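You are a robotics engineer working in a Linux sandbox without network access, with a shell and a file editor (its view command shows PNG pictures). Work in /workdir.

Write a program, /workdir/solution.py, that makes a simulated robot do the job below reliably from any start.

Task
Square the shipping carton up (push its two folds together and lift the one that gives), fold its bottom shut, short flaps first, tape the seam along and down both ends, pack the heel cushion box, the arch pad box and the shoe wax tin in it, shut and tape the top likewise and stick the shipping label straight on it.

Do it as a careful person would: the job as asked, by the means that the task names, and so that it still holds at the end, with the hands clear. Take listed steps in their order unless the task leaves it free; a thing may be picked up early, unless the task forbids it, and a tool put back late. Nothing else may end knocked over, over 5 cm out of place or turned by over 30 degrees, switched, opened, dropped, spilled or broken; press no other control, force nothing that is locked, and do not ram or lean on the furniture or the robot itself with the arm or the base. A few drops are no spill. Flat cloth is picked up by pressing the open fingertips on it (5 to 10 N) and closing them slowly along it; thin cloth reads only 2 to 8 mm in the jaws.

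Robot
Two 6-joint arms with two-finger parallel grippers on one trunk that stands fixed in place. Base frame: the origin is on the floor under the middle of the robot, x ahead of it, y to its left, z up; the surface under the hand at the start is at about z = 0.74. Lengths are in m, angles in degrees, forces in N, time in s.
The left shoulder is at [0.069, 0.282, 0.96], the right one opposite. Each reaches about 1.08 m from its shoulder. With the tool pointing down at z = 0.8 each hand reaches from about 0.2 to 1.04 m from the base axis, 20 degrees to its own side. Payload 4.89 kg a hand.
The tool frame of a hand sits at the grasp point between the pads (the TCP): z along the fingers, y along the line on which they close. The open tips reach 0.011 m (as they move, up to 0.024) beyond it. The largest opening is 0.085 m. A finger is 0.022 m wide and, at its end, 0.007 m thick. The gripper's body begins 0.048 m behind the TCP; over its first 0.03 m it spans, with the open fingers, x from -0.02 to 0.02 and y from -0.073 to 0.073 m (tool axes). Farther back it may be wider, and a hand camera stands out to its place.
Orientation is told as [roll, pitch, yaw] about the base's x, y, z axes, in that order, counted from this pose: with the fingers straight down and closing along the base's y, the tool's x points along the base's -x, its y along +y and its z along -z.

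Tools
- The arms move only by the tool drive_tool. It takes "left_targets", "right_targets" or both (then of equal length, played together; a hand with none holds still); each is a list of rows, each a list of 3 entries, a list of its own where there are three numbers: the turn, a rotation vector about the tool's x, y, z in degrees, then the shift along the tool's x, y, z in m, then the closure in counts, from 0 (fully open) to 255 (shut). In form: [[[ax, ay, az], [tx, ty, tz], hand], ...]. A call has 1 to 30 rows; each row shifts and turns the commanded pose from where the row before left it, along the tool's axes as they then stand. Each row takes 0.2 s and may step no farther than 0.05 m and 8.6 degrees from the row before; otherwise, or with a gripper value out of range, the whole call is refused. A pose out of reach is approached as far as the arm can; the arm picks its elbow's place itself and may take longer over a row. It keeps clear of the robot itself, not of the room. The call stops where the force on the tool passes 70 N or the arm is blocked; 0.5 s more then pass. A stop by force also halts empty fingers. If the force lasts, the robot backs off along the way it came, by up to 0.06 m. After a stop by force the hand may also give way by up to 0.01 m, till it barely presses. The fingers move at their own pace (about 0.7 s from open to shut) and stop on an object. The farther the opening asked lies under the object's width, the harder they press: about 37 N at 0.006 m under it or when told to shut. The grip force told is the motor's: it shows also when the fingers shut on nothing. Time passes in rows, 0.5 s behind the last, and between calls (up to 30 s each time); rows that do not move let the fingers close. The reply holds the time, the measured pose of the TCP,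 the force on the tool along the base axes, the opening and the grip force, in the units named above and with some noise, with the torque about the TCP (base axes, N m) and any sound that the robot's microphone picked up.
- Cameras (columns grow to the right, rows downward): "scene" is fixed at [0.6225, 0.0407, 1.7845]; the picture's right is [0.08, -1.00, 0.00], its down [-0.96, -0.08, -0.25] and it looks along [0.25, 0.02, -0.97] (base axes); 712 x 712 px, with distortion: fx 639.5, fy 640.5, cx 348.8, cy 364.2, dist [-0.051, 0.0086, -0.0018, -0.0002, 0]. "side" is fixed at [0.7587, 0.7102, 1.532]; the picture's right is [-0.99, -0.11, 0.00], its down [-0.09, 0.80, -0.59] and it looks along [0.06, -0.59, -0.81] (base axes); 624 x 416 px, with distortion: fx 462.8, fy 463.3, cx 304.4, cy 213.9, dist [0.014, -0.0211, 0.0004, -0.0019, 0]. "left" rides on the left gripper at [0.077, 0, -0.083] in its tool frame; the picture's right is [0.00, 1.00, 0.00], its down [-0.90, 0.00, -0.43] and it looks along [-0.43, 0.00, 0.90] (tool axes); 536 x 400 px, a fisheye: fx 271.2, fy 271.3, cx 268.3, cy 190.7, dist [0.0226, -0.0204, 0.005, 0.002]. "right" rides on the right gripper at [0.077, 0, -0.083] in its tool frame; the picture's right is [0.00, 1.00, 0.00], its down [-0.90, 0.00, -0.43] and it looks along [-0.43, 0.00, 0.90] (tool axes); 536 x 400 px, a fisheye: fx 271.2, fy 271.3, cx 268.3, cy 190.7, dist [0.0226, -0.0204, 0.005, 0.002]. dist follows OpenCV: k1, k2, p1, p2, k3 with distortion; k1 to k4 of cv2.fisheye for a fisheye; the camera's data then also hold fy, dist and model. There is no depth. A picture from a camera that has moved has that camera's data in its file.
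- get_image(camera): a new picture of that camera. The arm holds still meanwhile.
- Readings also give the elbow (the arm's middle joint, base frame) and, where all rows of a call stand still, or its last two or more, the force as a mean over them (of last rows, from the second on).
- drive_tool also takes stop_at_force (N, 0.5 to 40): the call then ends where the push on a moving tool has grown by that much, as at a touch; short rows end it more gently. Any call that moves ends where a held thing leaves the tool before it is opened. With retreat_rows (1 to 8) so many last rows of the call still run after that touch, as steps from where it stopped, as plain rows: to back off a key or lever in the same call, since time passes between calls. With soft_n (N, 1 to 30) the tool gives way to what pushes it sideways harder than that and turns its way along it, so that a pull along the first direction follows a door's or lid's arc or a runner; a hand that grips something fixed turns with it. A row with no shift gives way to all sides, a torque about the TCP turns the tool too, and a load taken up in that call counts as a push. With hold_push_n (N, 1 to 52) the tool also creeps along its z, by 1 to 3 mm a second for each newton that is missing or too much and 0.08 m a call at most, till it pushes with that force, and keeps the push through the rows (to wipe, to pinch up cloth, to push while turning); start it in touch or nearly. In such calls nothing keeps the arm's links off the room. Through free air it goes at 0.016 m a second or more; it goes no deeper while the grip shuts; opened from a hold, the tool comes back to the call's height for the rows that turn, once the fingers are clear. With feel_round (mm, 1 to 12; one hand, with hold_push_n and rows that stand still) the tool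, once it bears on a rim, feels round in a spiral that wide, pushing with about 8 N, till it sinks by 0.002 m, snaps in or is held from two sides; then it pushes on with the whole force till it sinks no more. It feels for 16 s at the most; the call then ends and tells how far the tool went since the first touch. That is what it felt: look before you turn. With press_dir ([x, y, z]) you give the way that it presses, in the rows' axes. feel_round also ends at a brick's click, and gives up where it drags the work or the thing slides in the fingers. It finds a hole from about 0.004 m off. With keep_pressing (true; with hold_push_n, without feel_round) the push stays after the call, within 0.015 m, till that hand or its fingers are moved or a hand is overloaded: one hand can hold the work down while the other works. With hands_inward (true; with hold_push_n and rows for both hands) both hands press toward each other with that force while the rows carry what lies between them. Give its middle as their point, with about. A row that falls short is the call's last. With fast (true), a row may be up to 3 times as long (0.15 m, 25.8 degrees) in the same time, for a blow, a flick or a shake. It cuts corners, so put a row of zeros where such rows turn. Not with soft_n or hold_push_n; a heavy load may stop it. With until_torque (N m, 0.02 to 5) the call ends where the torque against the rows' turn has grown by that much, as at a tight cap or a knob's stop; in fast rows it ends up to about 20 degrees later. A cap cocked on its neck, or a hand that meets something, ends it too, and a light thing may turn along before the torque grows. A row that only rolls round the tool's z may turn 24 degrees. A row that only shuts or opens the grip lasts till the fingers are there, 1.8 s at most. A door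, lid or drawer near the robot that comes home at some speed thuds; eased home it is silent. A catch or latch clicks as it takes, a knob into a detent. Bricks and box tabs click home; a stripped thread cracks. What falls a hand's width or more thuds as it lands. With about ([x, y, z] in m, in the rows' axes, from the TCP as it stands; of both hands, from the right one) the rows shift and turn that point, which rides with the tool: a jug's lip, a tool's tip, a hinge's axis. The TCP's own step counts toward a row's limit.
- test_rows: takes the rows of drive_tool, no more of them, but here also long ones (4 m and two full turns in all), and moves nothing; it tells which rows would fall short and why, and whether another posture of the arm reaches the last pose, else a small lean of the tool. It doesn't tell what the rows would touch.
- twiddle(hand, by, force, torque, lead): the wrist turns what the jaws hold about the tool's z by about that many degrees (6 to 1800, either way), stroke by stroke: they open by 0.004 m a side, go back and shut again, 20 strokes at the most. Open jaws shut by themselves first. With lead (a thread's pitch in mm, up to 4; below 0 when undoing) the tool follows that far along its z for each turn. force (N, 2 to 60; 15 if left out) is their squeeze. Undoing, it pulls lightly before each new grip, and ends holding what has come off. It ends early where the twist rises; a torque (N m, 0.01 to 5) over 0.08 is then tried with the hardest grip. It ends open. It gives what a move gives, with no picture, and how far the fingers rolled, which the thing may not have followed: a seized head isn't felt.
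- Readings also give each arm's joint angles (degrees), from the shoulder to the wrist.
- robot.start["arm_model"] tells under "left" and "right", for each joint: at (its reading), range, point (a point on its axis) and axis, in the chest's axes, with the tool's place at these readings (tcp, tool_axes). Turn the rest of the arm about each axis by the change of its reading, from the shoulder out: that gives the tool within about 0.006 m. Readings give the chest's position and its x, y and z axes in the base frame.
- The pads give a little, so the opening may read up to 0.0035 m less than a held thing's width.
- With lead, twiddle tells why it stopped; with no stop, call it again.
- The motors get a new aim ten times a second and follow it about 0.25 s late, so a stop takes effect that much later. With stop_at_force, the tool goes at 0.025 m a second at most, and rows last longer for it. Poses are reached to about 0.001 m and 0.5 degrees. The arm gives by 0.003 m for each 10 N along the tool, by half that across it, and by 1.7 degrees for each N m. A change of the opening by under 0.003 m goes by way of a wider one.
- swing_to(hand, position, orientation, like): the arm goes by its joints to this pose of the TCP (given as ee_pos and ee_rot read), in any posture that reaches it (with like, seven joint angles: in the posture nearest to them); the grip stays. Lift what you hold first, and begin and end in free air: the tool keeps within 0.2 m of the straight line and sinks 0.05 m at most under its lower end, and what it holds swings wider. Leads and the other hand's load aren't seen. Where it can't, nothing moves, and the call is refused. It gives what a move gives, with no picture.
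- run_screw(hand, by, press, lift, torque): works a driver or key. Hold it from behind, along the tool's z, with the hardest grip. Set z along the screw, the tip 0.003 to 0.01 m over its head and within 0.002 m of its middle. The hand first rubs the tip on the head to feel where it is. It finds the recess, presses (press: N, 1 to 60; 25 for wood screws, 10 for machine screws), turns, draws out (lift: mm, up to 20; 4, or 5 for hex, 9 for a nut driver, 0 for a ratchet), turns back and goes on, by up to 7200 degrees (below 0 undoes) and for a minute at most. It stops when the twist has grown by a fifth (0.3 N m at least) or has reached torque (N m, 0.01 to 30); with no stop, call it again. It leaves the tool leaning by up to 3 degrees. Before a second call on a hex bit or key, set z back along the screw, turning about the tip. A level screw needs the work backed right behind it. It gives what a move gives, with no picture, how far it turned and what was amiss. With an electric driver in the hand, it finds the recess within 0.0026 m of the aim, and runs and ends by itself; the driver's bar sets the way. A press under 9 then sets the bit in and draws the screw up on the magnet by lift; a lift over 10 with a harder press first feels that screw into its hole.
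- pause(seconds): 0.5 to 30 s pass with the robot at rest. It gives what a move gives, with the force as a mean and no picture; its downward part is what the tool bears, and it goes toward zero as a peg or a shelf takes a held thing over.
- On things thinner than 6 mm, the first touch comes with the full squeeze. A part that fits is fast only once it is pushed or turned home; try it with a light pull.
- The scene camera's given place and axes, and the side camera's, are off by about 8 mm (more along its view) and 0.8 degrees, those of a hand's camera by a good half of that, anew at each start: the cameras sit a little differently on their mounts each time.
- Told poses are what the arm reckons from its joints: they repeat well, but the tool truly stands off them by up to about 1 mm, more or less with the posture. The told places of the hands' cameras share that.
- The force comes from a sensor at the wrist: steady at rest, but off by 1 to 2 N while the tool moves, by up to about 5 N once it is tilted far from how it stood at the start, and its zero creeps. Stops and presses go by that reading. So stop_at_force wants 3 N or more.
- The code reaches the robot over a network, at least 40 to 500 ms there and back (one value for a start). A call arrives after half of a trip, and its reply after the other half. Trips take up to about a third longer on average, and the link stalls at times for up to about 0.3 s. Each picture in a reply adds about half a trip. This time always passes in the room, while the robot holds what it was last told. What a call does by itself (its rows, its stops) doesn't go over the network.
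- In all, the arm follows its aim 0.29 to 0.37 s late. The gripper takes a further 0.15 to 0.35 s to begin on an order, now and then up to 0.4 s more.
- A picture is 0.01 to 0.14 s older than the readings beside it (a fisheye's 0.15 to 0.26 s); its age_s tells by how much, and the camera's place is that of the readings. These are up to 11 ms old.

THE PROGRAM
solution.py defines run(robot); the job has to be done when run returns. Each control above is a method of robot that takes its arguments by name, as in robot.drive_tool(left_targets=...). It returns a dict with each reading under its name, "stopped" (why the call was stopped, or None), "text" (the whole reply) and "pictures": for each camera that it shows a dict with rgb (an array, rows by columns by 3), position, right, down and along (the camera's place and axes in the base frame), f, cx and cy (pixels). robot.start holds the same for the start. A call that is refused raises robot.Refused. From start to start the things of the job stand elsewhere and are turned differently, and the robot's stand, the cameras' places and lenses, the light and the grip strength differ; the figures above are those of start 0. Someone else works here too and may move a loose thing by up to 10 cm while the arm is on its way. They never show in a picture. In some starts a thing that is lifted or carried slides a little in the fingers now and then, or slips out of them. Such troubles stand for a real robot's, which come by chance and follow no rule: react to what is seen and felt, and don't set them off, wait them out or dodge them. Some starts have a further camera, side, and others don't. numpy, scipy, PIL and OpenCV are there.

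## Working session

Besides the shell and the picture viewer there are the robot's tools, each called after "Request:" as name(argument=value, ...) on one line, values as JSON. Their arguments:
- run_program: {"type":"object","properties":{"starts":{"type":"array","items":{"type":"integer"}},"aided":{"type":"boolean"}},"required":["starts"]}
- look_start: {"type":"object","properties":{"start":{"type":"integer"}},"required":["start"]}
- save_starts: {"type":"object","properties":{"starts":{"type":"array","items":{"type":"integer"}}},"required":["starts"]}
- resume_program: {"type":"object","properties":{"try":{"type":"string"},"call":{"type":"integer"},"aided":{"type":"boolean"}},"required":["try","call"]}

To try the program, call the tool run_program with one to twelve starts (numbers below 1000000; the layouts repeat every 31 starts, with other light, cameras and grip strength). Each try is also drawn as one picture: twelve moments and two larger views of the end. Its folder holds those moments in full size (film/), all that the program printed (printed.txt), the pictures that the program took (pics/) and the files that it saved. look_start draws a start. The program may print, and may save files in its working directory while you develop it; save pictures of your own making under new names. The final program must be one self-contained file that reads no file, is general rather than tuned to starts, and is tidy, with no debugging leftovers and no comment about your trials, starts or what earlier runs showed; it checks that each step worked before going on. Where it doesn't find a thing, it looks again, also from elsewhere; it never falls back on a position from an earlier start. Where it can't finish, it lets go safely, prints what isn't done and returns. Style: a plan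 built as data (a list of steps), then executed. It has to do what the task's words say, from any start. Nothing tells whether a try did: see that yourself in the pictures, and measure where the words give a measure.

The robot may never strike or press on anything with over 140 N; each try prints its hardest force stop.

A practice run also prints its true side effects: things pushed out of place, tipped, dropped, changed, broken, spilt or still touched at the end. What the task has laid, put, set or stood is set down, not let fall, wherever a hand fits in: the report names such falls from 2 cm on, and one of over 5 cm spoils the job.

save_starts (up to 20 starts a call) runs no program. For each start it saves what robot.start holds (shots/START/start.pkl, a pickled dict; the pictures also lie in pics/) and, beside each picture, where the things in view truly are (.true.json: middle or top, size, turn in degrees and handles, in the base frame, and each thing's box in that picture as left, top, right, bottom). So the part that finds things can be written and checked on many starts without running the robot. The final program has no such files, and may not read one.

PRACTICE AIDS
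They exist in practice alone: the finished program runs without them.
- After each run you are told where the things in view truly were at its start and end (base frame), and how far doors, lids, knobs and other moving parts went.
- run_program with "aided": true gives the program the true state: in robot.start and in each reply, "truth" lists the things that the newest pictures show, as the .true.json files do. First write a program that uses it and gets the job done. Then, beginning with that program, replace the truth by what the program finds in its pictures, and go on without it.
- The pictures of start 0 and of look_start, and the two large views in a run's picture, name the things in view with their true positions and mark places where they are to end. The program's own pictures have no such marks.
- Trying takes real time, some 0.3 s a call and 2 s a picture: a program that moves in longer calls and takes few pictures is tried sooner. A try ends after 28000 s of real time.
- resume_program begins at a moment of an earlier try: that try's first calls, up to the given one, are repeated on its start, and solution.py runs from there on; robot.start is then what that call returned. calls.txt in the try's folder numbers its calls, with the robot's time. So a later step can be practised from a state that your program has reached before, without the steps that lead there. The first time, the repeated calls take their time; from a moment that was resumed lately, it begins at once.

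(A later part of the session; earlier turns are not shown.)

```bash
cd /workdir; ls; ls dev tools; cat dev/core.py
```

```text
__pycache__
dev
pics
runs
shots
solution.py
start0
tools
v
dev:
core.py
dbg.py
e1.py
e10.py
e11.py
e12.py
e2.py
e3.py
e4.py
e5.py
e6.py
e7.py
e8.py
e9.py
kin.py
lib0.py
ops.py
tp.py

tools:
b.sh
cam.py
dry.py
env.py
grid.py
last.sh
lay.py
mont.py
state.py
tab.py
truth.pkl
import re

import cv2
import numpy as np
from scipy.optimize import least_squares
from scipy.spatial.transform import Rotation

X, Y, Z = np.eye(3)
EYE = np.eye(3)
HANDS = ('left', 'right')
SIDE = {'left': 1, 'right': -1}
TABLE = 0.74
OPEN = 0.085


class Failure(Exception):
    """A step did not work."""


# ---------------------------------------------------------------- geometry

def vec(*a):
    return np.array(a, float)


def unit(v):
    return np.asarray(v, float) / np.linalg.norm(v)


def cosd(a):
    return np.cos(np.radians(a))


def sind(a):
    return np.sin(np.radians(a))


def wrap(a, period=360):
    return (a + period / 2) % period - period / 2


def rot(axis, deg):
    return Rotation.from_rotvec(unit(axis) * np.radians(deg)).as_matrix()


def turn_between(a, b):
    """Rotation vector (degrees, in a's axes) that takes a to b."""
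    return np.degrees(Rotation.from_matrix(a.T @ b).as_rotvec())


def frame(z, x):
    z = unit(z)
    x = unit(x - z * (x @ z))
    return np.column_stack([x, np.cross(z, x), z])


DOWN = np.diag([-1., 1., -1.])


def tip_length(opening):
    """How far the fingertips reach beyond the grasp point."""
    return 0.024 - 0.057 * (1 - np.sqrt(1 - ((opening / 2 - 0.005) / 0.057) ** 2))


class Pose:
    """Place, axes and finger opening of a hand."""

    def __init__(self, p, R, o):
        self.p, self.R, self.o = np.asarray(p, float), R, o

    @staticmethod
    def tip(point, R, o=0.0):
        return Pose(point - R[:, 2] * tip_length(o), R, o)

    def __add__(self, shift):
        return Pose(self.p + shift, self.R, self.o)

    def __sub__(self, shift):
        return self + -shift

    def opened(self, o):
        return Pose(self.p, self.R, o)

    def back(self, distance):
        return self - distance * self.R[:, 2]

    def placed(self, origin, Q):
        return Pose(origin + Q @ self.p, Q @ self.R, self.o)


# -------------------------------------------------------------- kinematics

SHOULDER = vec(0.06, -0.42, 0.96)
UPPER, FORE, OFFSET, WRIST, TOOL = 0.425, 0.392, 0.134, 0.1, 0.242
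LOW = vec(-100, -80, 13, -50, 14, -171)
HIGH = vec(100, 105, 155, 268, 166, 171)


def mirror(hand):
    return vec(1, -SIDE[hand] * 1., 1)


def joints(hand, pose):
    """Joint angles for a pose, None if out of reach."""
    m = mirror(hand)
    x, z = pose.R[:, 0] * m, pose.R[:, 2] * m
    d = pose.p * m - TOOL * z - SHOULDER
    q1 = np.arctan2(d[1], d[0]) - np.arcsin(min(1, OFFSET / np.hypot(d[0], d[1])))
    a, n = vec(np.cos(q1), np.sin(q1), 0), vec(-np.sin(q1), np.cos(q1), 0)
    q5 = np.arccos(np.clip(z @ n, -1, 1))
    e = np.cross(z, n) / (np.sin(q5) + 1e-9)
    u, v = (d - WRIST * e) @ a, d[2] - WRIST * e[2]
    q3 = np.arccos(np.clip((u * u + v * v - UPPER ** 2 - FORE ** 2) / (2 * UPPER * FORE), -1, 1))
    q2 = np.arctan2(u, v) - np.arctan2(FORE * np.sin(q3), UPPER + FORE * np.cos(q3))
    q4 = (np.degrees(q2 + q3 - np.arctan2(e @ a, e[2])) + 166) % 360 - 76
    q6 = np.arctan2(np.cross(x, e) @ z, -e @ x)
    q = np.degrees([q1, q2, q3, np.radians(q4), q5, q6])
    return q


def slack(q):
    """Degrees by which the joints stay inside their working range."""
    return min((q - LOW).min(), (HIGH - q).min())


def chain(hand, q):
    """Tool place, tool axes and the arm's links (ends and radius) at these joint angles."""
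    q1, q2, q3, q4, q5, q6 = np.radians(q)
    a, n = vec(np.cos(q1), np.sin(q1), 0), vec(-np.sin(q1), np.cos(q1), 0)
    elbow = SHOULDER + UPPER * (np.sin(q2) * a + np.cos(q2) * Z)
    w1 = elbow + FORE * (np.sin(q2 + q3) * a + np.cos(q2 + q3) * Z)
    phi = q2 + q3 - q4 + np.pi / 2
    e, f = np.sin(phi) * a + np.cos(phi) * Z, np.cos(phi) * a - np.sin(phi) * Z
    w = w1 + OFFSET * n + WRIST * e
    z = np.cos(q5) * n + np.sin(q5) * f
    x = -e * np.cos(q6) + (np.cos(q5) * f - np.sin(q5) * n) * -np.sin(q6)
    m = mirror(hand)
    ends = np.array([(SHOULDER + 0.138 * n, elbow + 0.138 * n), (elbow + 0.138 * n, elbow - 0.02 * n),
                     (elbow + 0.007 * n, w1 + 0.007 * n), (w1 - 0.02 * n, w1 + OFFSET * n),
                     (w1 + OFFSET * n - 0.02 * e, w), (w - 0.02 * z, w + 0.11 * z)]) * m
    x, z = x * m, z * m
    return w * m + TOOL * z, np.column_stack([x, np.cross(z, x), z]), ends


LINK_BALLS = [(i, t, r) for i, (count, r) in enumerate(
    ((9, .06), (4, .06), (11, .046), (5, .046), (4, .044), (5, .042))) for t in np.linspace(0, 1, count)]
LINK_INDEX, LINK_SHARE, LINK_RADIUS = (np.array(c) for c in zip(*LINK_BALLS))


def balls_along(a, b, r, spacing=1.0):
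    a, b = np.array(a, float), np.array(b, float)
    count = int(np.linalg.norm(b - a) / max(r * spacing, 0.008)) + 2
    return np.c_[np.linspace(a, b, count), np.full(count, r)]


def hand_balls(o, known={}):
    """The gripper and its camera as balls (x, y, z, radius) in the tool frame."""
    o = round(o, 3)
    if o not in known:
        t, k = tip_length(o), o / OPEN
        parts = [((0, 0, -0.14), (0, 0, -0.105), 0.0385), ((0, -0.02, -0.082), (0, 0.02, -0.082), 0.02),
                 ((0.084, 0, -0.098), (0.084, 0, -0.098), 0.024), ((0.03, 0, -0.125), (0.08, 0, -0.115), 0.012)]
        for s in (-1, 1):
            for x in (-0.007, 0.007):
                knee = (x, s * (o / 2 + 0.0257), t - 0.051)
                parts += [((x, s * (o / 2 + 0.0035), t - 0.004), (x, s * (o / 2 + 0.0035), t - 0.036), 0.004),
                          ((x, s * (o / 2 + 0.007), t - 0.035), knee, 0.006),
                          (knee, (x, s * (0.0552 + 0.007 * k), -0.0635 - 0.024 * k ** 1.5), 0.007),
                          ((2 * x, s * (o / 2 + 0.0077), t - 0.0445), (2 * x, s * 0.0132, -0.0775), 0.006)]
        known[o] = np.vstack([balls_along(*part, spacing=1.5) for part in parts])
    return known[o]


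def arm_balls(hand, q, o, load=None):
    p, R, ends = chain(hand, q)
    links = ends[LINK_INDEX, 0] + (ends[LINK_INDEX, 1] - ends[LINK_INDEX, 0]) * LINK_SHARE[:, None]
    tool = hand_balls(o) if load is None else np.vstack([hand_balls(o), load])
    return np.vstack([np.c_[links, LINK_RADIUS], np.c_[p + tool[:, :3] @ R.T, tool[:, 3]]])


def ball_gap(a, b):
    square = (a[:, :3] ** 2).sum(1)[:, None] + (b[:, :3] ** 2).sum(1) - 2 * a[:, :3] @ b[:, :3].T
    return (np.sqrt(np.maximum(square, 0)) - a[:, 3:] - b[:, 3]).min()


class Box:
    """A block in the room: middle, axes, edge lengths."""

    def __init__(self, c, R, size):
        self.c, self.R, self.size = np.array(c, float), R, np.array(size, float)

    def gap(self, balls):
        d = np.abs((balls[:, :3] - self.c) @ self.R) - self.size / 2
        return (np.linalg.norm(np.maximum(d, 0), axis=1) + np.minimum(d.max(1), 0) - balls[:, 3]).min()


# ------------------------------------------------------------------ motion

ROW_SHIFT, ROW_TURN, MAX_ROWS = 0.048, 8.4, 30
JOINT_WEIGHT = vec(1.6, 1.6, 1.2, 1, 1, 0.8)


def line(a, b, step=ROW_SHIFT, turn=ROW_TURN, count=None):
    """Poses from a (left out) to b."""
    spin = turn_between(a.R, b.R)
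    count = count or row_count(a, b, step, turn)
    return [Pose(a.p + (b.p - a.p) * f, a.R @ Rotation.from_rotvec(np.radians(spin * f)).as_matrix(), b.o)
            for f in np.arange(1, count + 1) / count]


def row_count(a, b, step=ROW_SHIFT, turn=ROW_TURN):
    need = max(np.linalg.norm(b.p - a.p) / step, np.linalg.norm(turn_between(a.R, b.R)) / turn)
    return max(1, int(np.ceil(need - 1e-6)))


class Rig:
    """The two arms, with a model of what stands around them."""

    def __init__(self, robot):
        self.robot = robot
        self.reading = robot.start
        self.room = {}
        self.load = dict.fromkeys(HANDS)
        self.aim = {h: self.measured(h) for h in HANDS}
        self.random = np.random.default_rng(1)

    def measured(self, hand):
        angles = Rotation.from_euler('xyz', self.reading[hand + '_ee_rot'], degrees=True)
        return Pose(self.reading[hand + '_ee_pos'], angles.as_matrix() @ DOWN, self.opening(hand))

    def opening(self, hand):
        return float(np.clip(self.reading[hand + '_opening'], 0, OPEN))

    def force(self, hand):
        return np.array(self.reading[hand + '_contact_force'])

    def pause(self, seconds=0.5):
        self.reading = self.robot.pause(seconds=seconds)

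    def play(self, tracks, may_stop=False, **options):
        """Drives the hands through their rows of poses; tells whether they got through unstopped."""
        length, first = max(len(t) for t in tracks.values()), 0
        while first < length:
            targets, last = {}, min(first + MAX_ROWS, length)
            for hand, track in tracks.items():
                rows, at = [], self.aim[hand]
                for i in range(first, last):
                    to = track[min(i, len(track) - 1)]
                    rows.append([turn_between(at.R, to.R).round(4).tolist(), (at.R.T @ (to.p - at.p)).round(6).tolist(),
                                 int(np.clip(round(255 * (1 - to.o / OPEN)), 0, 255))])
                    at = to
                targets[hand + '_targets'], self.aim[hand] = rows, at
            self.reading = self.robot.drive_tool(**targets, **options)
            stopped, meant = self.reading['stopped'], dict(self.aim)
            short = 'out of reach' in self.reading['text']
            if stopped or short or 'hold_push_n' in options or 'soft_n' in options:
                for hand in HANDS if stopped else tracks:
                    self.aim[hand] = self.measured(hand).opened(self.aim[hand].o)
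            if short:
                raise Failure('a hand fell short of its aim')
            if stopped:
                row = re.search(r'row (\d+) \((left|right) hand\): the held thing left', stopped)
                if row and self.load[row[2]] is None:
                    first = min(first + int(row[1]), length - 1)
                    rest = [{h: tracks[h][min(i, len(tracks[h]) - 1)] if h in tracks else meant[h] for h in HANDS}
                            for i in range(first, length)]
                    return self.move(*rest, may_stop=may_stop, **options)
                if may_stop or 'stop_at_force' in options:
                    return False
                raise Failure('a move was stopped: %s' % stopped)
            first = last
        return True

    def move(self, *stations, step=ROW_SHIFT, turn=ROW_TURN, dwell=0, **options):
        """Straight moves through stations, each a dict of hand: pose."""
        hands = [h for h in HANDS if any(h in s for s in stations)]
        tracks = {h: [self.aim[h]] for h in hands}
        for station in stations:
            pairs = {h: (tracks[h][-1], station.get(h, tracks[h][-1])) for h in hands}
            count = max(row_count(a, b, step, turn) for a, b in pairs.values())
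            for h, (a, b) in pairs.items():
                tracks[h] += line(a, b, count=count)
        return self.play({h: t[1:] + t[-1:] * dwell for h, t in tracks.items()}, **options)

    def grip(self, **openings):
        return self.move({h: self.aim[h].opened(o) for h, o in openings.items()}, may_stop=True)

    def body(self, hand, pose=None):
        pose = pose or self.aim[hand]
        return arm_balls(hand, joints(hand, pose), pose.o, self.load[hand])

    def room_gap(self, balls, ignore=()):
        return min(box.gap(balls) for name, box in self.room.items() if name not in ignore)

    def travel(self, goals, margin=0.025):
        """Brings hands to their goal poses on ways that keep clear of the room and of each other."""
        for hand, goal in goals.items():
            if slack(joints(hand, goal)) < -6:
                raise Failure('a pose is out of reach for the %s hand' % hand)
        for order in (list(goals), list(goals)[::-1]):
            where, tracks = dict(self.aim), {}
            for hand in order:
                other = HANDS[hand == 'left']
                way = self.find_way(hand, where[hand], goals[hand], self.body(other, where[other]), margin)
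                if way is None:
                    break
                tracks[hand], where[hand] = way, goals[hand]
            else:
                return self.play(self.interleave(tracks, margin))
        raise Failure('no clear way for the arms')

    def interleave(self, tracks, margin):
        """Lets the second hand start as early as it can without meeting the first."""
        if len(tracks) < 2:
            return tracks
        (a, first), (b, second) = tracks.items()
        balls_a, balls_b = [self.body(a, p) for p in first], [self.body(b, p) for p in second]
        least = min(margin, ball_gap(balls_a[-1], balls_b[-1]), ball_gap(self.body(a), self.body(b))) - 0.003
        for wait in range(0, len(first), 3):
            if all(ball_gap(balls_a[min(i + wait, len(first) - 1)], balls_b[min(i, len(second) - 1)]) > least
                   for i in range(max(len(second), len(first) - wait))):
                break
        else:
            wait = len(first)
        return {a: first, b: [self.aim[b]] * wait + second}

    def find_way(self, hand, start, goal, other, margin):
        """Rows of poses from start to goal, found in joint space; None if there is no way."""
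        def gaps(q, o):
            balls = arm_balls(hand, q, o, self.load[hand])
            return np.array([ball_gap(balls, other)] + [box.gap(balls) for box in self.room.values()])

        def clear(q):
            ease = min(np.abs(q - q0).max(), np.abs(q - q1).max()) * 0.002
            return all((gaps(q, o) >= np.minimum(margin, least + ease)).all() for o in openings)

        def free(a, b):
            count = int(np.abs((b - a) * JOINT_WEIGHT).max() / 2.5) + 2
            shares = np.linspace(0, 1, count)[1:]
            return all(clear(a + (b - a) * f) for f in np.r_[shares[2::4], np.delete(shares, np.s_[2::4])])

        def length(path):
            return sum(np.linalg.norm((b - a) * JOINT_WEIGHT) for a, b in zip(path, path[1:]))

        def escapes(pose):
            shifts = [Z * 0.04, Z * 0.1, Z * 0.2, Z * 0.3, -0.07 * pose.R[:, 2], -0.14 * pose.R[:, 2] + 0.05 * Z,
                      vec(-0.1, 0, 0.12), vec(-0.15, 0.1 * SIDE[hand], 0.22), vec(0, 0.1 * SIDE[hand], 0.1)]
            found = [joints(hand, pose + s) for s in shifts]
            return [joints(hand, pose)] + [q for q in found if slack(q) > 0]

        q0, q1 = joints(hand, start), joints(hand, goal)
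        openings = {start.o, goal.o} if self.load[hand] is None else {self.opening(hand)}
        least = np.min([gaps(q, o) for q in (q0, q1) for o in openings], axis=0) - 0.003
        if least[0] < -0.003:
            return None
        outs = [q for q in escapes(start) if free(q0, q)]
        ins = [q for q in escapes(goal) if free(q, q1)]
        paths = sorted(([q0, a, b, q1] for a in outs for b in ins), key=length)
        path = next((p for p in paths if free(p[1], p[2])), None)
        for _ in range(400 if path is None and outs and ins else 0):
            a, b = outs[self.random.integers(len(outs))], ins[self.random.integers(len(ins))]
            middle = (a + b) / 2 + self.random.normal(0, 1, 6) * vec(15, 15, 18, 25, 25, 30)
            if slack(middle) > 0 and clear(middle) and free(a, middle) and free(middle, b):
                path = [q0, a, middle, b, q1]
                break
        if path is None:
            return None
        rows, last = [], start
        fine = [a + (b - a) * f for a, b in zip(path, path[1:])
                for f in np.linspace(0, 1, int(np.abs((b - a) * JOINT_WEIGHT).max() / 0.7) + 2)[1:]]
        poses = [Pose(*chain(hand, q)[:2], goal.o) for q in fine[:-1]] + [goal]
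        corners = [np.abs(q[None] - np.array(path[1:-1])).max(1).min() < 1e-9 for q in fine]
        for pose, following, corner in zip(poses, poses[1:], corners):
            if row_count(last, following) > 1 or (corner and row_count(last, pose, 0.01, 2) > 1):
                rows.append(pose)
                last = pose
        return rows + line(last, goal)
```

```bash
cd /workdir; cat dev/dbg.py dev/ops.py; cat tools/b.sh tools/dry.py tools/last.sh tools/cam.py
```

```text
# ---- development helpers
_log=open('log.txt','w')
def print(*a): _log.write(' '.join(str(v) for v in a)+'\n'); _log.flush()
np.set_printoptions(precision=4,suppress=True,linewidth=200)
def show(r,tag='',hs=HANDS):
    l=r.reading; out='%s t=%.1f'%(tag,l['t'])
    for h in hs: out+=' |%s %s F%s o%.1f'%(h[0],' '.join('%.1f'%(v*1000) for v in l[h+'_ee_pos']),' '.join('%.1f'%v for v in l[h+'_contact_force']),l[h+'_opening']*1000)
    if l.get('stopped'): out+=' STOP '+str(l['stopped'])[:110]
    for ln in l['text'].split('\n'):
        if 'sound' in ln or 'hear' in ln: out+=' '+ln
    print(out)
def truth(r):
    if not r.reading.get('truth') and r.reading['text']=='': return {'shipping carton':{'centre':[0.681,-0.011,0.881],'yaw':-39,'tilt':0}}
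    T=r.reading.get('truth') or []
    return {t['name']:t for t in T}
WATCH=['shipping carton']
def tell(r,tag=''):
    o=[]
    for n,t in truth(r).items():
        m=n.replace('shipping ','').replace('carton ','')
        if 'now' in t and abs(t['now'])<0.6: pass
        elif 'now' in t: o.append('%s=%.0f'%(''.join(w[0] for w in m.split()),t['now']))
        elif n in WATCH: o.append('%s%s y%s t%s'%(m,t['centre'],t.get('yaw'),t.get('tilt')))
    print('  T',tag,' '.join(sorted(o)))
def pic(r,cam):
    x=r.robot.get_image(camera=cam)
    if 'left_ee_pos' in x: r.reading=x
    return x['pictures'][cam]
def guarded(f):
    def run(robot):
        r=Rig(robot)
        try: f(r)
        except Failure as e:
            print('FAIL',e); show(r); print([l for l in r.reading['text'].split('\n') if 'reach' in l]); tell(r); pic(r,'side')
    return run
def room2(r):
    r.room={'table':Box((1.1,0,TABLE-0.1),EYE,(1.05,3,0.2)),'feeder':Box((0.712,-0.34,0.778),EYE,(0.145,0.12,0.076)),
      'gun':Box((0.888,-0.405,0.769),EYE,(0.125,0.31,0.058)),'board':Box((0.865,0.37,0.765),rot(Z,9),(0.15,0.22,0.05)),'card':Box((1.2,0,0.9),EYE,(0.25,0.7,0.32))}

def squeeze_pose(hand,out,kap=45,pitch=45,o=0.05):
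    s=SIDE[hand]; R=frame(vec(cosd(pitch),0,-sind(pitch))*cosd(kap)-s*Y*sind(kap),s*Y)
    return Pose.tip(s*Y*(0.1135+out)+R[:,0]*0.011,R,o)
def squeeze(c,Q,out,**k): return {h:squeeze_pose(h,out,**k).placed(c,Q) for h in HANDS}
def flap_pose(c,n,half,top,ang,r,R,out=0.0,along=0,o=0.0):
    u=Z*cosd(ang)-n*sind(ang); m=n*cosd(ang)+Z*sind(ang)
    P=c+n*half+Z*top+u*r+m*(0.0035+out)+along
    corners=np.array([R@vec(x,y,0) for x in(-.011,.011) for y in(-.007-o/2,.007+o/2)])
    return Pose.tip(P-m*(corners@m).min(),R,o)

ROLLER=0.011
def gun_grasp(beta=10,u=-0.185,o=0.0,flip=1):
    """hand pose in the gun frame (u,w,k)"""
    return Pose(vec(u,0.035,0.0),frame(vec(sind(beta),0,-cosd(beta)),-X*flip),o)
GUN_BALLS=np.vstack([balls_along((0,0,-0.016),(0,0,0.016),0.011),balls_along((-0.16,0.035,0),(-0.28,0.035,0),0.016),balls_along((-0.025,0.02,-0.012),(-0.06,0.04,-0.012),0.016),balls_along((-0.025,0.02,0.012),(-0.06,0.04,0.012),0.016)]+
   [np.array([[-0.101+0.04*cosd(a),0.058+0.04*sind(a),k,0.014] for a in range(0,360,30) for k in(-0.017,0.017)]+[[-0.101,0.058,0,0.033]])])
def gun_load(g): return np.c_[(GUN_BALLS[:,:3]-g.p)@g.R,GUN_BALLS[:,3]]
def gun_axes(t,gam):
    u=-(cosd(gam)*t+sind(gam)*Z); k=np.cross(Z,t); return np.column_stack([u,np.cross(k,u),k])
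def gun_at(g,top,t,s,z,gam,side=0): return g.placed(top+t*s+Z*z+np.cross(Z,t)*side,gun_axes(t,gam))
def lean_pose(P,lean,x,o):
    """tip at P, wrist leaning by the horizontal vector lean (degrees), camera toward x"""
    a=np.linalg.norm(lean); z=-Z*cosd(a)-(unit(lean)*sind(a) if a else 0); R=frame(z,x)
    low=min((R@vec(i,j,0))[2] for i in(-.011,.011) for j in(-.007-o/2,.007+o/2))
    return Pose.tip(P-Z*low,R,o)
def flap_axes(n,tilt=22,lean=15): return rot(Y,-lean)@frame(-Z*cosd(tilt)-n*sind(tilt),n)
def rest(r):
    return {h:Pose(vec(0.55,0.33*SIDE[h],1.1),DOWN,r.aim[h].o) for h in HANDS}
CAM_AT=vec(0.077,0,-0.083); CAM_AXES=np.array([[0,1,0],[-0.902,0,-0.432],[-0.432,0,0.902]])
def view_pose(eye,target,up,o=OPEN):
    """hand pose that puts its camera at eye, looking at target, the picture's top toward up"""
    z=unit(target-eye); d=-unit(up-z*(up@z)); R=np.column_stack([np.cross(d,z),d,z])@CAM_AXES
    R=frame(R[:,2],R[:,0]); return Pose(eye-R@CAM_AT,R,o)
def any_view(r,hand,eye,target):
    best=None
    for a in range(0,360,15):
        P=view_pose(eye,target,rot(Z,a)@X+Z*0.3); sc=min(slack(joints(hand,P)),r.room_gap(r.body(hand,P))*1000,25)
        if best is None or sc>best[0]: best=(sc,P)
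    print('view',best[0]); return best[1]
def pinch_pose(P,d,pitch,o=0,side=-1):
    return Pose.tip(P,frame(d*cosd(pitch)-Z*sind(pitch),np.cross(Z,d)*side),0).opened(o)
def lab(r,tag):
    show(r,tag); L=truth(r).get('shipping label'); print('   ',L and {k:v for k,v in L.items() if k not in('name','box')})
#!/bin/bash
cat /workdir/dev/core.py /workdir/dev/dbg.py "$@" > /workdir/solution.py; python3 -m py_compile /workdir/solution.py && echo built
# dry.py left_pos left_rot left_open right_pos right_rot right_open | or state file
import sys,os,json,time,pickle
src=open('/workdir/solution.py').read(); os.chdir('/tmp')
ns={}; exec(compile(src,'solution.py','exec'),ns)
import builtins; ns['print']=builtins.print; globals().update({k:v for k,v in ns.items() if k not in('print','__builtins__','run')})
class Fake:
    class Refused(Exception): pass
    def __init__(s,st):
        s.t=0; s.n=0; s.P={h:Pose(st[h+'_ee_pos'],Rotation.from_euler('xyz',st[h+'_ee_rot'],degrees=True).as_matrix()@DOWN,st[h+'_opening']) for h in HANDS}; s.start=s.rd(); s.rig=None
    def rd(s):
        d={'t':s.t,'stopped':None,'text':'','truth':[],'pictures':{c:None for c in('side','scene','left','right')}}
        for h in HANDS:
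            d[h+'_ee_pos']=s.P[h].p.tolist(); d[h+'_ee_rot']=Rotation.from_matrix(s.P[h].R@DOWN).as_euler('xyz',degrees=True).tolist(); d[h+'_opening']=s.P[h].o; d[h+'_contact_force']=[0,0,0]; d[h+'_ft_torque']=[0,0,0]; d[h+'_grip_force']=0; d[h+'_joint angles']=[]
        return d
    def pause(s,seconds): s.t+=seconds; return s.rd()
    def get_image(s,camera): return s.rd()
    def drive_tool(s,left_targets=None,right_targets=None,**kw):
        T={h:t for h,t in zip(HANDS,(left_targets,right_targets)) if t}; s.n+=1; n=len(next(iter(T.values()))); worst={}
        f=sys._getframe()
        while f and 'self' not in f.f_locals or not hasattr(f.f_locals.get('self'),'room'): f=f.f_back
        rig=f.f_locals['self']
        while f.f_back and f.f_code.co_name in('play','move','travel','grip'): f=f.f_back
        for i in range(n):
            for h,t in T.items():
                a,d,g=t[i]; P=s.P[h]; k=3 if kw.get('fast') else 1
                assert np.linalg.norm(d)<=0.05*k and np.linalg.norm(a)<=8.6*k,(a,d)
                q0=joints(h,P); s.P[h]=P=Pose(P.p+P.R@d,P.R@Rotation.from_rotvec(np.radians(a)).as_matrix(),OPEN*(1-g/255)); q=joints(h,P)
                if slack(q)<0: worst[h+' limit']=np.round(q)
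                if np.abs(q-q0).max()>30*k: worst[h+' jump']=np.round(q-q0)
            B={h:rig.body(h,s.P[h]) for h in HANDS}
            G={'arms':ball_gap(*B.values())}; G.update({h[0]+'-'+k:b.gap(B[h]) for h in T for k,b in rig.room.items()})
            for k,v in G.items():
                if v<0.012: worst[k]=round(float(min(v,worst.get(k,1))),4)
        s.t+=0.2*n+0.8
        if worst: print('   !! call',s.n,f.f_code.co_name,'line',f.f_lineno,worst)
        return s.rd()
if __name__=='__main__':
    a=sys.argv[1]
    st=pickle.load(open(a,'rb')) if a.endswith('.pkl') else json.load(open(a))
    t=time.process_time(); F=Fake(st); ns['run'](F); print('calls',F.n,'sim',round(F.t),'cpu',round(time.process_time()-t,1))
#!/bin/bash
# last.sh cols scale [pattern]
d=$(ls -d /workdir/runs/*/ | tail -1); echo $d; cat $d/log.txt | cut -c1-260; tail -5 $d/printed.txt | cut -c1-200
python3 /workdir/tools/grid.py a ${1:-3} ${2:-0.8} $(ls $d/pics/*${3}*.png | grep -v /000_)
import numpy as np, cv2, json
class Cam:
    def __init__(s,d):
        if isinstance(d,str):
            f=d; d=json.load(open(f[:-4]+'.json')); d['rgb']=cv2.imread(f)[...,::-1].copy()
        s.d=d; s.rgb=d['rgb']; s.p=np.array(d['position'],float); s.R=np.array([d['right'],d['down'],d['along']],float)
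        s.K=np.array([[d['f'],0,d['cx']],[0,d.get('fy',d['f']),d['cy']],[0,0,1.]]); s.D=np.array(d.get('dist',[0,0,0,0,0]),float); s.fish=d.get('model')=='fisheye'
    def proj(s,P):
        P=np.asarray(P,float); q=(P-s.p)@s.R.T; x,y,z=q[...,0],q[...,1],q[...,2]; k=s.D
        if s.fish:
            r=np.hypot(x,y)+1e-12; t=np.arctan2(r,z); td=t*(1+k[0]*t**2+k[1]*t**4+k[2]*t**6+k[3]*t**8); u,v=x/r*td,y/r*td
        else:
            x,y=x/z,y/z; r2=x*x+y*y; f=1+k[0]*r2+k[1]*r2**2+k[4]*r2**3
            u=x*f+2*k[2]*x*y+k[3]*(r2+2*x*x); v=y*f+k[2]*(r2+2*y*y)+2*k[3]*x*y
        return np.stack([u*s.K[0,0]+s.K[0,2],v*s.K[1,1]+s.K[1,2]],-1)
    def ray(s,uv):
        uv=np.asarray(uv,float).reshape(-1,1,2)
        n=(cv2.fisheye.undistortPoints(uv,s.K,s.D) if s.fish else cv2.undistortPoints(uv,s.K,s.D)).reshape(-1,2)
        d=np.c_[n,np.ones(len(n))]@s.R; return d/np.linalg.norm(d,axis=1,keepdims=True)
    def onz(s,uv,z):
        d=s.ray(uv); return s.p+d*((z-s.p[2])/d[:,2])[:,None]
    def ortho(s,z,x0,x1,y0,y1,res):
        xs=np.arange(x1,x0,-res); ys=np.arange(y1,y0,-res); G=np.stack(np.meshgrid(xs,ys,indexing='ij')+(np.full((len(xs),len(ys)),z),),-1)
        uv=s.proj(G).astype(np.float32); return cv2.remap(s.rgb,uv[...,0],uv[...,1],cv2.INTER_CUBIC)
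def tri(obs):
    A=np.zeros((3,3)); b=np.zeros(3)
    for c,uv in obs:
        d=c.ray(uv)[0]; M=np.eye(3)-np.outer(d,d); A+=M; b+=M@c.p
    P=np.linalg.solve(A,b); return P,[np.round(c.proj(P)-uv,1).tolist() for c,uv in obs]
```

```bash
cd /workdir; for f in e2 e3 e4 e5 e6; do echo "#### $f"; cat dev/$f.py; done
```

```text
#### e2
def run(robot):
    b=Bot(robot,{'left':100,'right':100})
    RR=lambda a,p=0: rot(X,a)@rot(Y,p)@rpy(0,0,-90)
    B=V(0.725,-0.050,0.743)
    def pose(th,r=0.16):
        t=np.radians(th); u=V(0,-np.cos(t),np.sin(t)); n=V(0,-np.sin(t),-np.cos(t)); R=RR(0,-15)
        if th<90: tip=B+u*0.18-Y*0.014-Z*(0.18-r)
        else: tip=B+u*r+n*0.003-Y*0.011
        return at(tip,R,255)
    RL=rpy(0,-55,0)
    b.move(left=[at(V(0.55,0.2,0.85),RL),at(V(0.56,0.07,0.79),RL),at(V(0.618,0.07,0.765),RL)],right=[at(V(0.725,-0.235,0.93),RR(0,-15)),at(V(0.725,-0.235,0.82),RR(0,-15))]); b.show()
    b.move(left=(b.p['left']-Z*0.02,None),stop_at_force=4); b.show('pin')
    b.move(left=(b.p['left']-Z*0.004,None)); b.show('pin'); b.tell()
    cur=32
    for top in (90,110,130,145,160):
        b.move(right=[pose(t) for t in list(range(cur,top,10))+[top]],step=0.04,hold=2); b.show(top); b.tell()
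        if top in(90,145): b.pic('side')
        b.move(right=[pose(t) for t in list(range(top-10,35,-10))+[32]],step=0.04,hold=2); b.show('rel'); b.tell()
    b.pause(10); b.tell(); b.pic('side')
#### e3
def run(robot):
    b=Bot(robot,{'left':255,'right':255})
    c=V(0.737,0.091,0.8335); Q=rot(Z,9.3)
    P=lambda c,Q,out,back=0: {h:place(c,Q,squeeze_pose(s,out,45,45,back=back)) for h,s in HS}
    b.move(left=[(b.p['left']+V(-0.02,0,0.015),None),(V(0.52,0.10,0.83),None),(V(0.52,0.28,0.95),None)],right=[(V(0.70,-0.20,0.92),None),(V(0.70,-0.2,0.98),None)])
    b.move(**P(c+Z*0.12,Q,0.05)); b.show('pre')
    b.move(**P(c,Q,0.025)); b.show('at'); print(b.last['left_joint angles'],b.last['right_joint angles'])
    b.move(**P(c,Q,-0.005),step=0.01); b.show('sq'); b.tell(); b.pic('side')
    W={'left':[],'right':[]}
    for f in np.linspace(0,1,10):
        a=np.radians(90*f); cc=c*(1-f)+V(0.74,0.03,0)*f; cc[2]=0.74+0.141*np.sin(a)+0.0935*np.cos(a)+0.015
        for h,p in P(cc,rot(Z,9.3*(1-f))@rot(Y,90*f),-0.005).items(): W[h].append(p)
    b.move(**W,turn=8); b.show('up'); b.tell()
    c=V(0.74,0.03,0.881); Q=rot(Y,90)
    b.move(**P(c,Q,-0.005),step=0.005); b.show('down'); b.tell()
    b.move(**P(c,Q,0.025),step=0.01); b.show('rel'); b.tell(); b.pic('side'); print(b.truth()['shipping carton'])
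    b.move(**P(c+Z*0.08,rot(Y,45),0.05))
    c=V(0.74,0.03,0.74); top=0.141+0.047
    FP=lambda ang,r=0.06,out=0: {h:flap_pose(c,np.eye(3),s*Y,0.11,top,ang,r,22,lean=15,out=out) for h,s in HS}
    seq=lambda L: {h:[p[h] for p in L] for h,s in HS}
    b.move(**FP(0,out=0.025)); b.show()
    cur=0
    for ang,t in((90,0),(90,8),(115,0),(115,8)):
        b.move(**seq([FP(a) for a in np.linspace(cur,ang,8)])); b.show(ang); b.tell()
        if t: b.pause(t); b.tell()
        if ang==115 and t: b.pic('side')
        b.move(**seq([FP(a) for a in np.linspace(ang,10,8)])); b.tell('rel'); cur=10
    b.pic('side'); b.tell()
#### e4
@guarded
def run(r):
    room2(r)
    c=vec(0.737,0.091,0.8335); Q=rot(Z,9.3)
    r.room['carton']=Box(c,Q,(0.282,0.23,0.19))
    r.move({'left':r.aim['left']+vec(-0.02,0,0.015),'right':r.aim['right']+vec(0,0,0.05)},{'left':r.aim['left']+vec(-0.09,0,0.06)})
    r.travel(squeeze(c,Q,0.03)); show(r,'pre')
    r.move(squeeze(c,Q,-0.005),step=0.01); show(r,'sq'); tell(r); pic(r,'side'); del r.room['carton']
    W=[]
    for f in np.linspace(0,1,13):
        cc=c*(1-f)+vec(0.74,0.03,0)*f; cc[2]=0.74+0.141*sind(90*f)+0.0935*cosd(90*f)+0.015
        W.append(squeeze(cc,rot(Z,9.3*(1-f))@rot(Y,90*f),-0.005))
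    r.move(*W); show(r,'up'); tell(r)
    c=vec(0.74,0.03,0.881); Q=rot(Y,90)
    r.move(squeeze(c,Q,-0.005),step=0.005); show(r,'down'); tell(r)
    r.move(squeeze(c,Q,0.025),step=0.01); show(r,'rel'); tell(r); pic(r,'side')
    r.room['carton']=Box(c,EYE,(0.19,0.23,0.282))
    c=vec(0.74,0.03,0.74); top=0.141+0.047
    FP=lambda ang,out=0: {h:flap_pose(c,SIDE[h]*Y,0.11,top,ang,0.06,rot(Y,-15)@frame(-Z*cosd(22)-SIDE[h]*Y*sind(22),SIDE[h]*Y),out) for h in HANDS}
    r.travel(FP(0,out=0.025)); show(r); del r.room['carton']
    cur=0
    for ang,t in((90,0),(90,8),(115,0),(115,8)):
        r.move(*[FP(a) for a in np.linspace(cur,ang,8)]); show(r,ang); tell(r)
        if t: r.pause(t); tell(r)
        if ang==115 and t: pic(r,'side')
        r.move(*[FP(a) for a in np.linspace(ang,10,8)]); tell(r,'rel'); cur=10
    pic(r,'side'); tell(r)
#### e5
@guarded
def run(r):
    room2(r); WATCH.append('red tape gun')
    for h in HANDS: r.aim[h].o=0
    c=vec(0.74,0.025,0.881); Q=rot(Z,-2)
    r.room['carton']=Box(c,Q,(0.19,0.23,0.282))
    r.move({h:r.aim[h]+vec(0,0.03*SIDE[h],0.02) for h in HANDS})
    S=lambda c,Q,out: squeeze(c,Q,out,kap=35,pitch=60)
    r.travel(S(c,Q,0.025)); r.move(S(c,Q,-0.005),step=0.01); del r.room['carton']
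    c1=vec(0.74,0.06,0.881)
    r.move(*[S(c+(c1-c)*f+Z*0.012,rot(Z,-2+52*f),-0.005) for f in np.linspace(0,1,9)])
    c=c1; Q=rot(Z,50); r.move(S(c,Q,-0.005),step=0.005); r.move(S(c,Q,0.025),step=0.01); show(r,'yawed'); tell(r)
    r.room['carton']=Box(c,Q,(0.19,0.23,0.282))
    c=vec(0.74,0.06,TABLE); t=Q@Y; k=np.cross(Z,t)
    N={'left':t,'right':-t}
    FP=lambda ang,out=0: {h:flap_pose(c,N[h],0.11,0.188,ang,0.06,flap_axes(N[h],15,15),out) for h in HANDS}
    r.travel(FP(0,out=0.025)); del r.room['carton']
    r.move(*[FP(a) for a in np.linspace(30,125,8)]); show(r,'short'); tell(r); r.pause(4)
    r.move(*[FP(a) for a in np.linspace(110,10,6)]); tell(r,'rel')
    r.room['carton']=Box(c+Z*0.141,Q,(0.19,0.23,0.282))
    N={'left':-k,'right':k}
    FP=lambda ang,out=0: {h:flap_pose(c,N[h],0.09,0.192,ang,0.06,flap_axes(N[h],15,15),out) for h in HANDS}
    r.move({h:r.aim[h]+vec(0,0,0.05) for h in HANDS})
    r.travel(FP(0,out=0.025)); del r.room['carton']
    r.move(FP(0),step=0.01)
    for a0,a1 in((5,15),(20,30),(40,60),(70,90)):
        r.move(*[FP(a) for a in np.linspace(a0,a1,3)],dwell=2); show(r,a1); tell(r)
    pic(r,'side'); r.pause(4)
    r.move(*[FP(a) for a in np.linspace(80,10,6)]); tell(r,'rel'); pic(r,'side')
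    r.room['carton']=Box(c+Z*0.141,Q,(0.19,0.23,0.282))
    r.move({h:r.aim[h]+vec(0,0,0.05) for h in HANDS})
    T=c+Z*0.1955
    g=gun_grasp(10,flip=-1); G=g.placed(vec(0.9395,-0.2625,0.769),np.column_stack([Y,-X,Z]))
    H=lambda z,o: lean_pose(T+t*0.06+Z*z,t*20,t,o)
    r.travel({'left':H(0.1,0.085),'right':G.opened(0.06).back(0.08)}); del r.room['carton']
    r.move({'left':H(0.05,0.085)},{'left':H(0.003,0.055)},step=0.012); show(r,'hold'); tell(r)
    r.move({'left':H(-0.003,0.055)},step=0.012); show(r,'hold'); tell(r); pic(r,'side'); pic(r,'right')
    del r.room['gun']
    r.move({'right':G.opened(0.06)},step=0.02); r.move({'right':G},dwell=4); show(r,'grip'); pic(r,'right'); tell(r)
    r.move({'right':G+Z*0.02},{'right':G+vec(-0.02,0,0.12)},step=0.02); show(r,'lift'); pic(r,'right'); tell(r); print(r.reading['right_ft_torque'])
    r.load['right']=gun_load(g); r.room['carton']=Box(c+Z*0.098,Q,(0.19,0.23,0.196))
    r.travel({'right':gun_at(g,T,t,-0.15,-0.055,105)}); show(r,'ready'); pic(r,'right'); tell(r); pic(r,'side'); pic(r,'left'); print(r.reading['right_ft_torque'])
#### e6
@guarded
def run(r):
    room2(r); WATCH.append('red tape gun')
    for h in HANDS: r.aim[h].o=0
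    c=vec(0.739,0.0605,TABLE); Q=rot(Z,51); t=Q@Y; k=np.cross(Z,t)
    r.room['carton']=Box(c+Z*0.141,Q,(0.19,0.23,0.282))
    r.move({h:r.aim[h]+vec(0,0,0.05) for h in HANDS})
    T=c+Z*0.1955
    A=lambda z: lean_pose(c+Z*(0.1915+z)-k*0.04,k*1,-k,0.085)
    RB=frame(-Z*cosd(22)-k*sind(22),k)
    B=lambda ang,rr=0.075,out=0: flap_pose(c,k,0.09,0.192,ang,rr,RB,out,-t*0.0,0.05)
    r.travel({'left':A(0.11),'right':B(0,0.084,out=0.025)}); del r.room['carton']
    r.move({'left':A(0.03)},{'left':A(-0.027)},step=0.025,dwell=2); show(r,'A'); tell(r); pic(r,'side')
    for a0,a1 in((0,15),(25,45),(60,90)):
        r.move(*[{'right':B(a,0.084-0.03*a/90)} for a in np.linspace(a0,a1,3)],dwell=2); show(r,a1); tell(r)
    r.move({'right':r.aim['right']-Z*0.004},{'left':A(0.11)}); show(r,'B'); tell(r)
    RA=frame(-Z*cosd(15)+k*sind(15),-k)
    A2=lambda ang,rr=0.075,out=0: flap_pose(c,-k,0.09,0.192,ang,rr,RA,out,t*0.0,0.05)
    r.room['carton']=Box(c+Z*0.141-k*0.092,Q,(0.004,0.23,0.282))
    r.travel({'left':A2(0,0.08,out=0.02)}); del r.room['carton']
    r.move(*[{'left':A2(a,0.08-0.025*a/90)} for a in np.linspace(0,92,9)],dwell=2); show(r,'A2'); tell(r); r.pause(4)
    r.move(*[{'left':A2(a,0.055),'right':B(a,0.055)} for a in (70,50,30)]); r.move({h:r.aim[h]+Z*0.07 for h in HANDS}); tell(r,'rel'); pic(r,'side')
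    cc=truth(r)['shipping carton']; Q=rot(Z,cc['yaw']+90); t=Q@Y; k=np.cross(Z,t); c=vec(*cc['centre'][:2],TABLE)-k*0.092; print(c,Q); T=c+Z*0.1955
    r.room['carton']=Box(c+Z*0.135,Q,(0.19,0.23,0.27))
    g=gun_grasp(10,flip=-1); G=g.placed(vec(0.9395,-0.2625,0.769),np.column_stack([Y,-X,Z]))
    H=lambda z,o: lean_pose(T+t*0.06+Z*z,t*20,t,o)
    r.travel({'left':H(0.1,0.085),'right':G.opened(0.06).back(0.08)}); r.room['carton']=Box(c+Z*0.098,Q,(0.19,0.23,0.196))
    r.move({'left':H(0.05,0.085)},{'left':H(0.003,0.065)},step=0.012); show(r,'hold'); tell(r)
    r.move({'left':H(-0.005,0.065)},step=0.012); show(r,'hold'); tell(r); pic(r,'right')
    del r.room['gun']
    r.move({'right':G.opened(0.06)},step=0.02); r.move({'right':G},dwell=4); show(r,'grip'); pic(r,'right'); tell(r)
    r.move({'right':G+Z*0.02},{'right':G+vec(-0.02,0,0.12)},step=0.02); show(r,'lift'); pic(r,'right'); tell(r); print(r.reading['right_ft_torque'])
    r.load['right']=gun_load(g)
    r.travel({'right':gun_at(g,T,t,-0.15,-0.055,105)}); show(r,'ready'); pic(r,'right'); tell(r); pic(r,'side'); pic(r,'left'); print(r.reading['right_ft_torque'])
```

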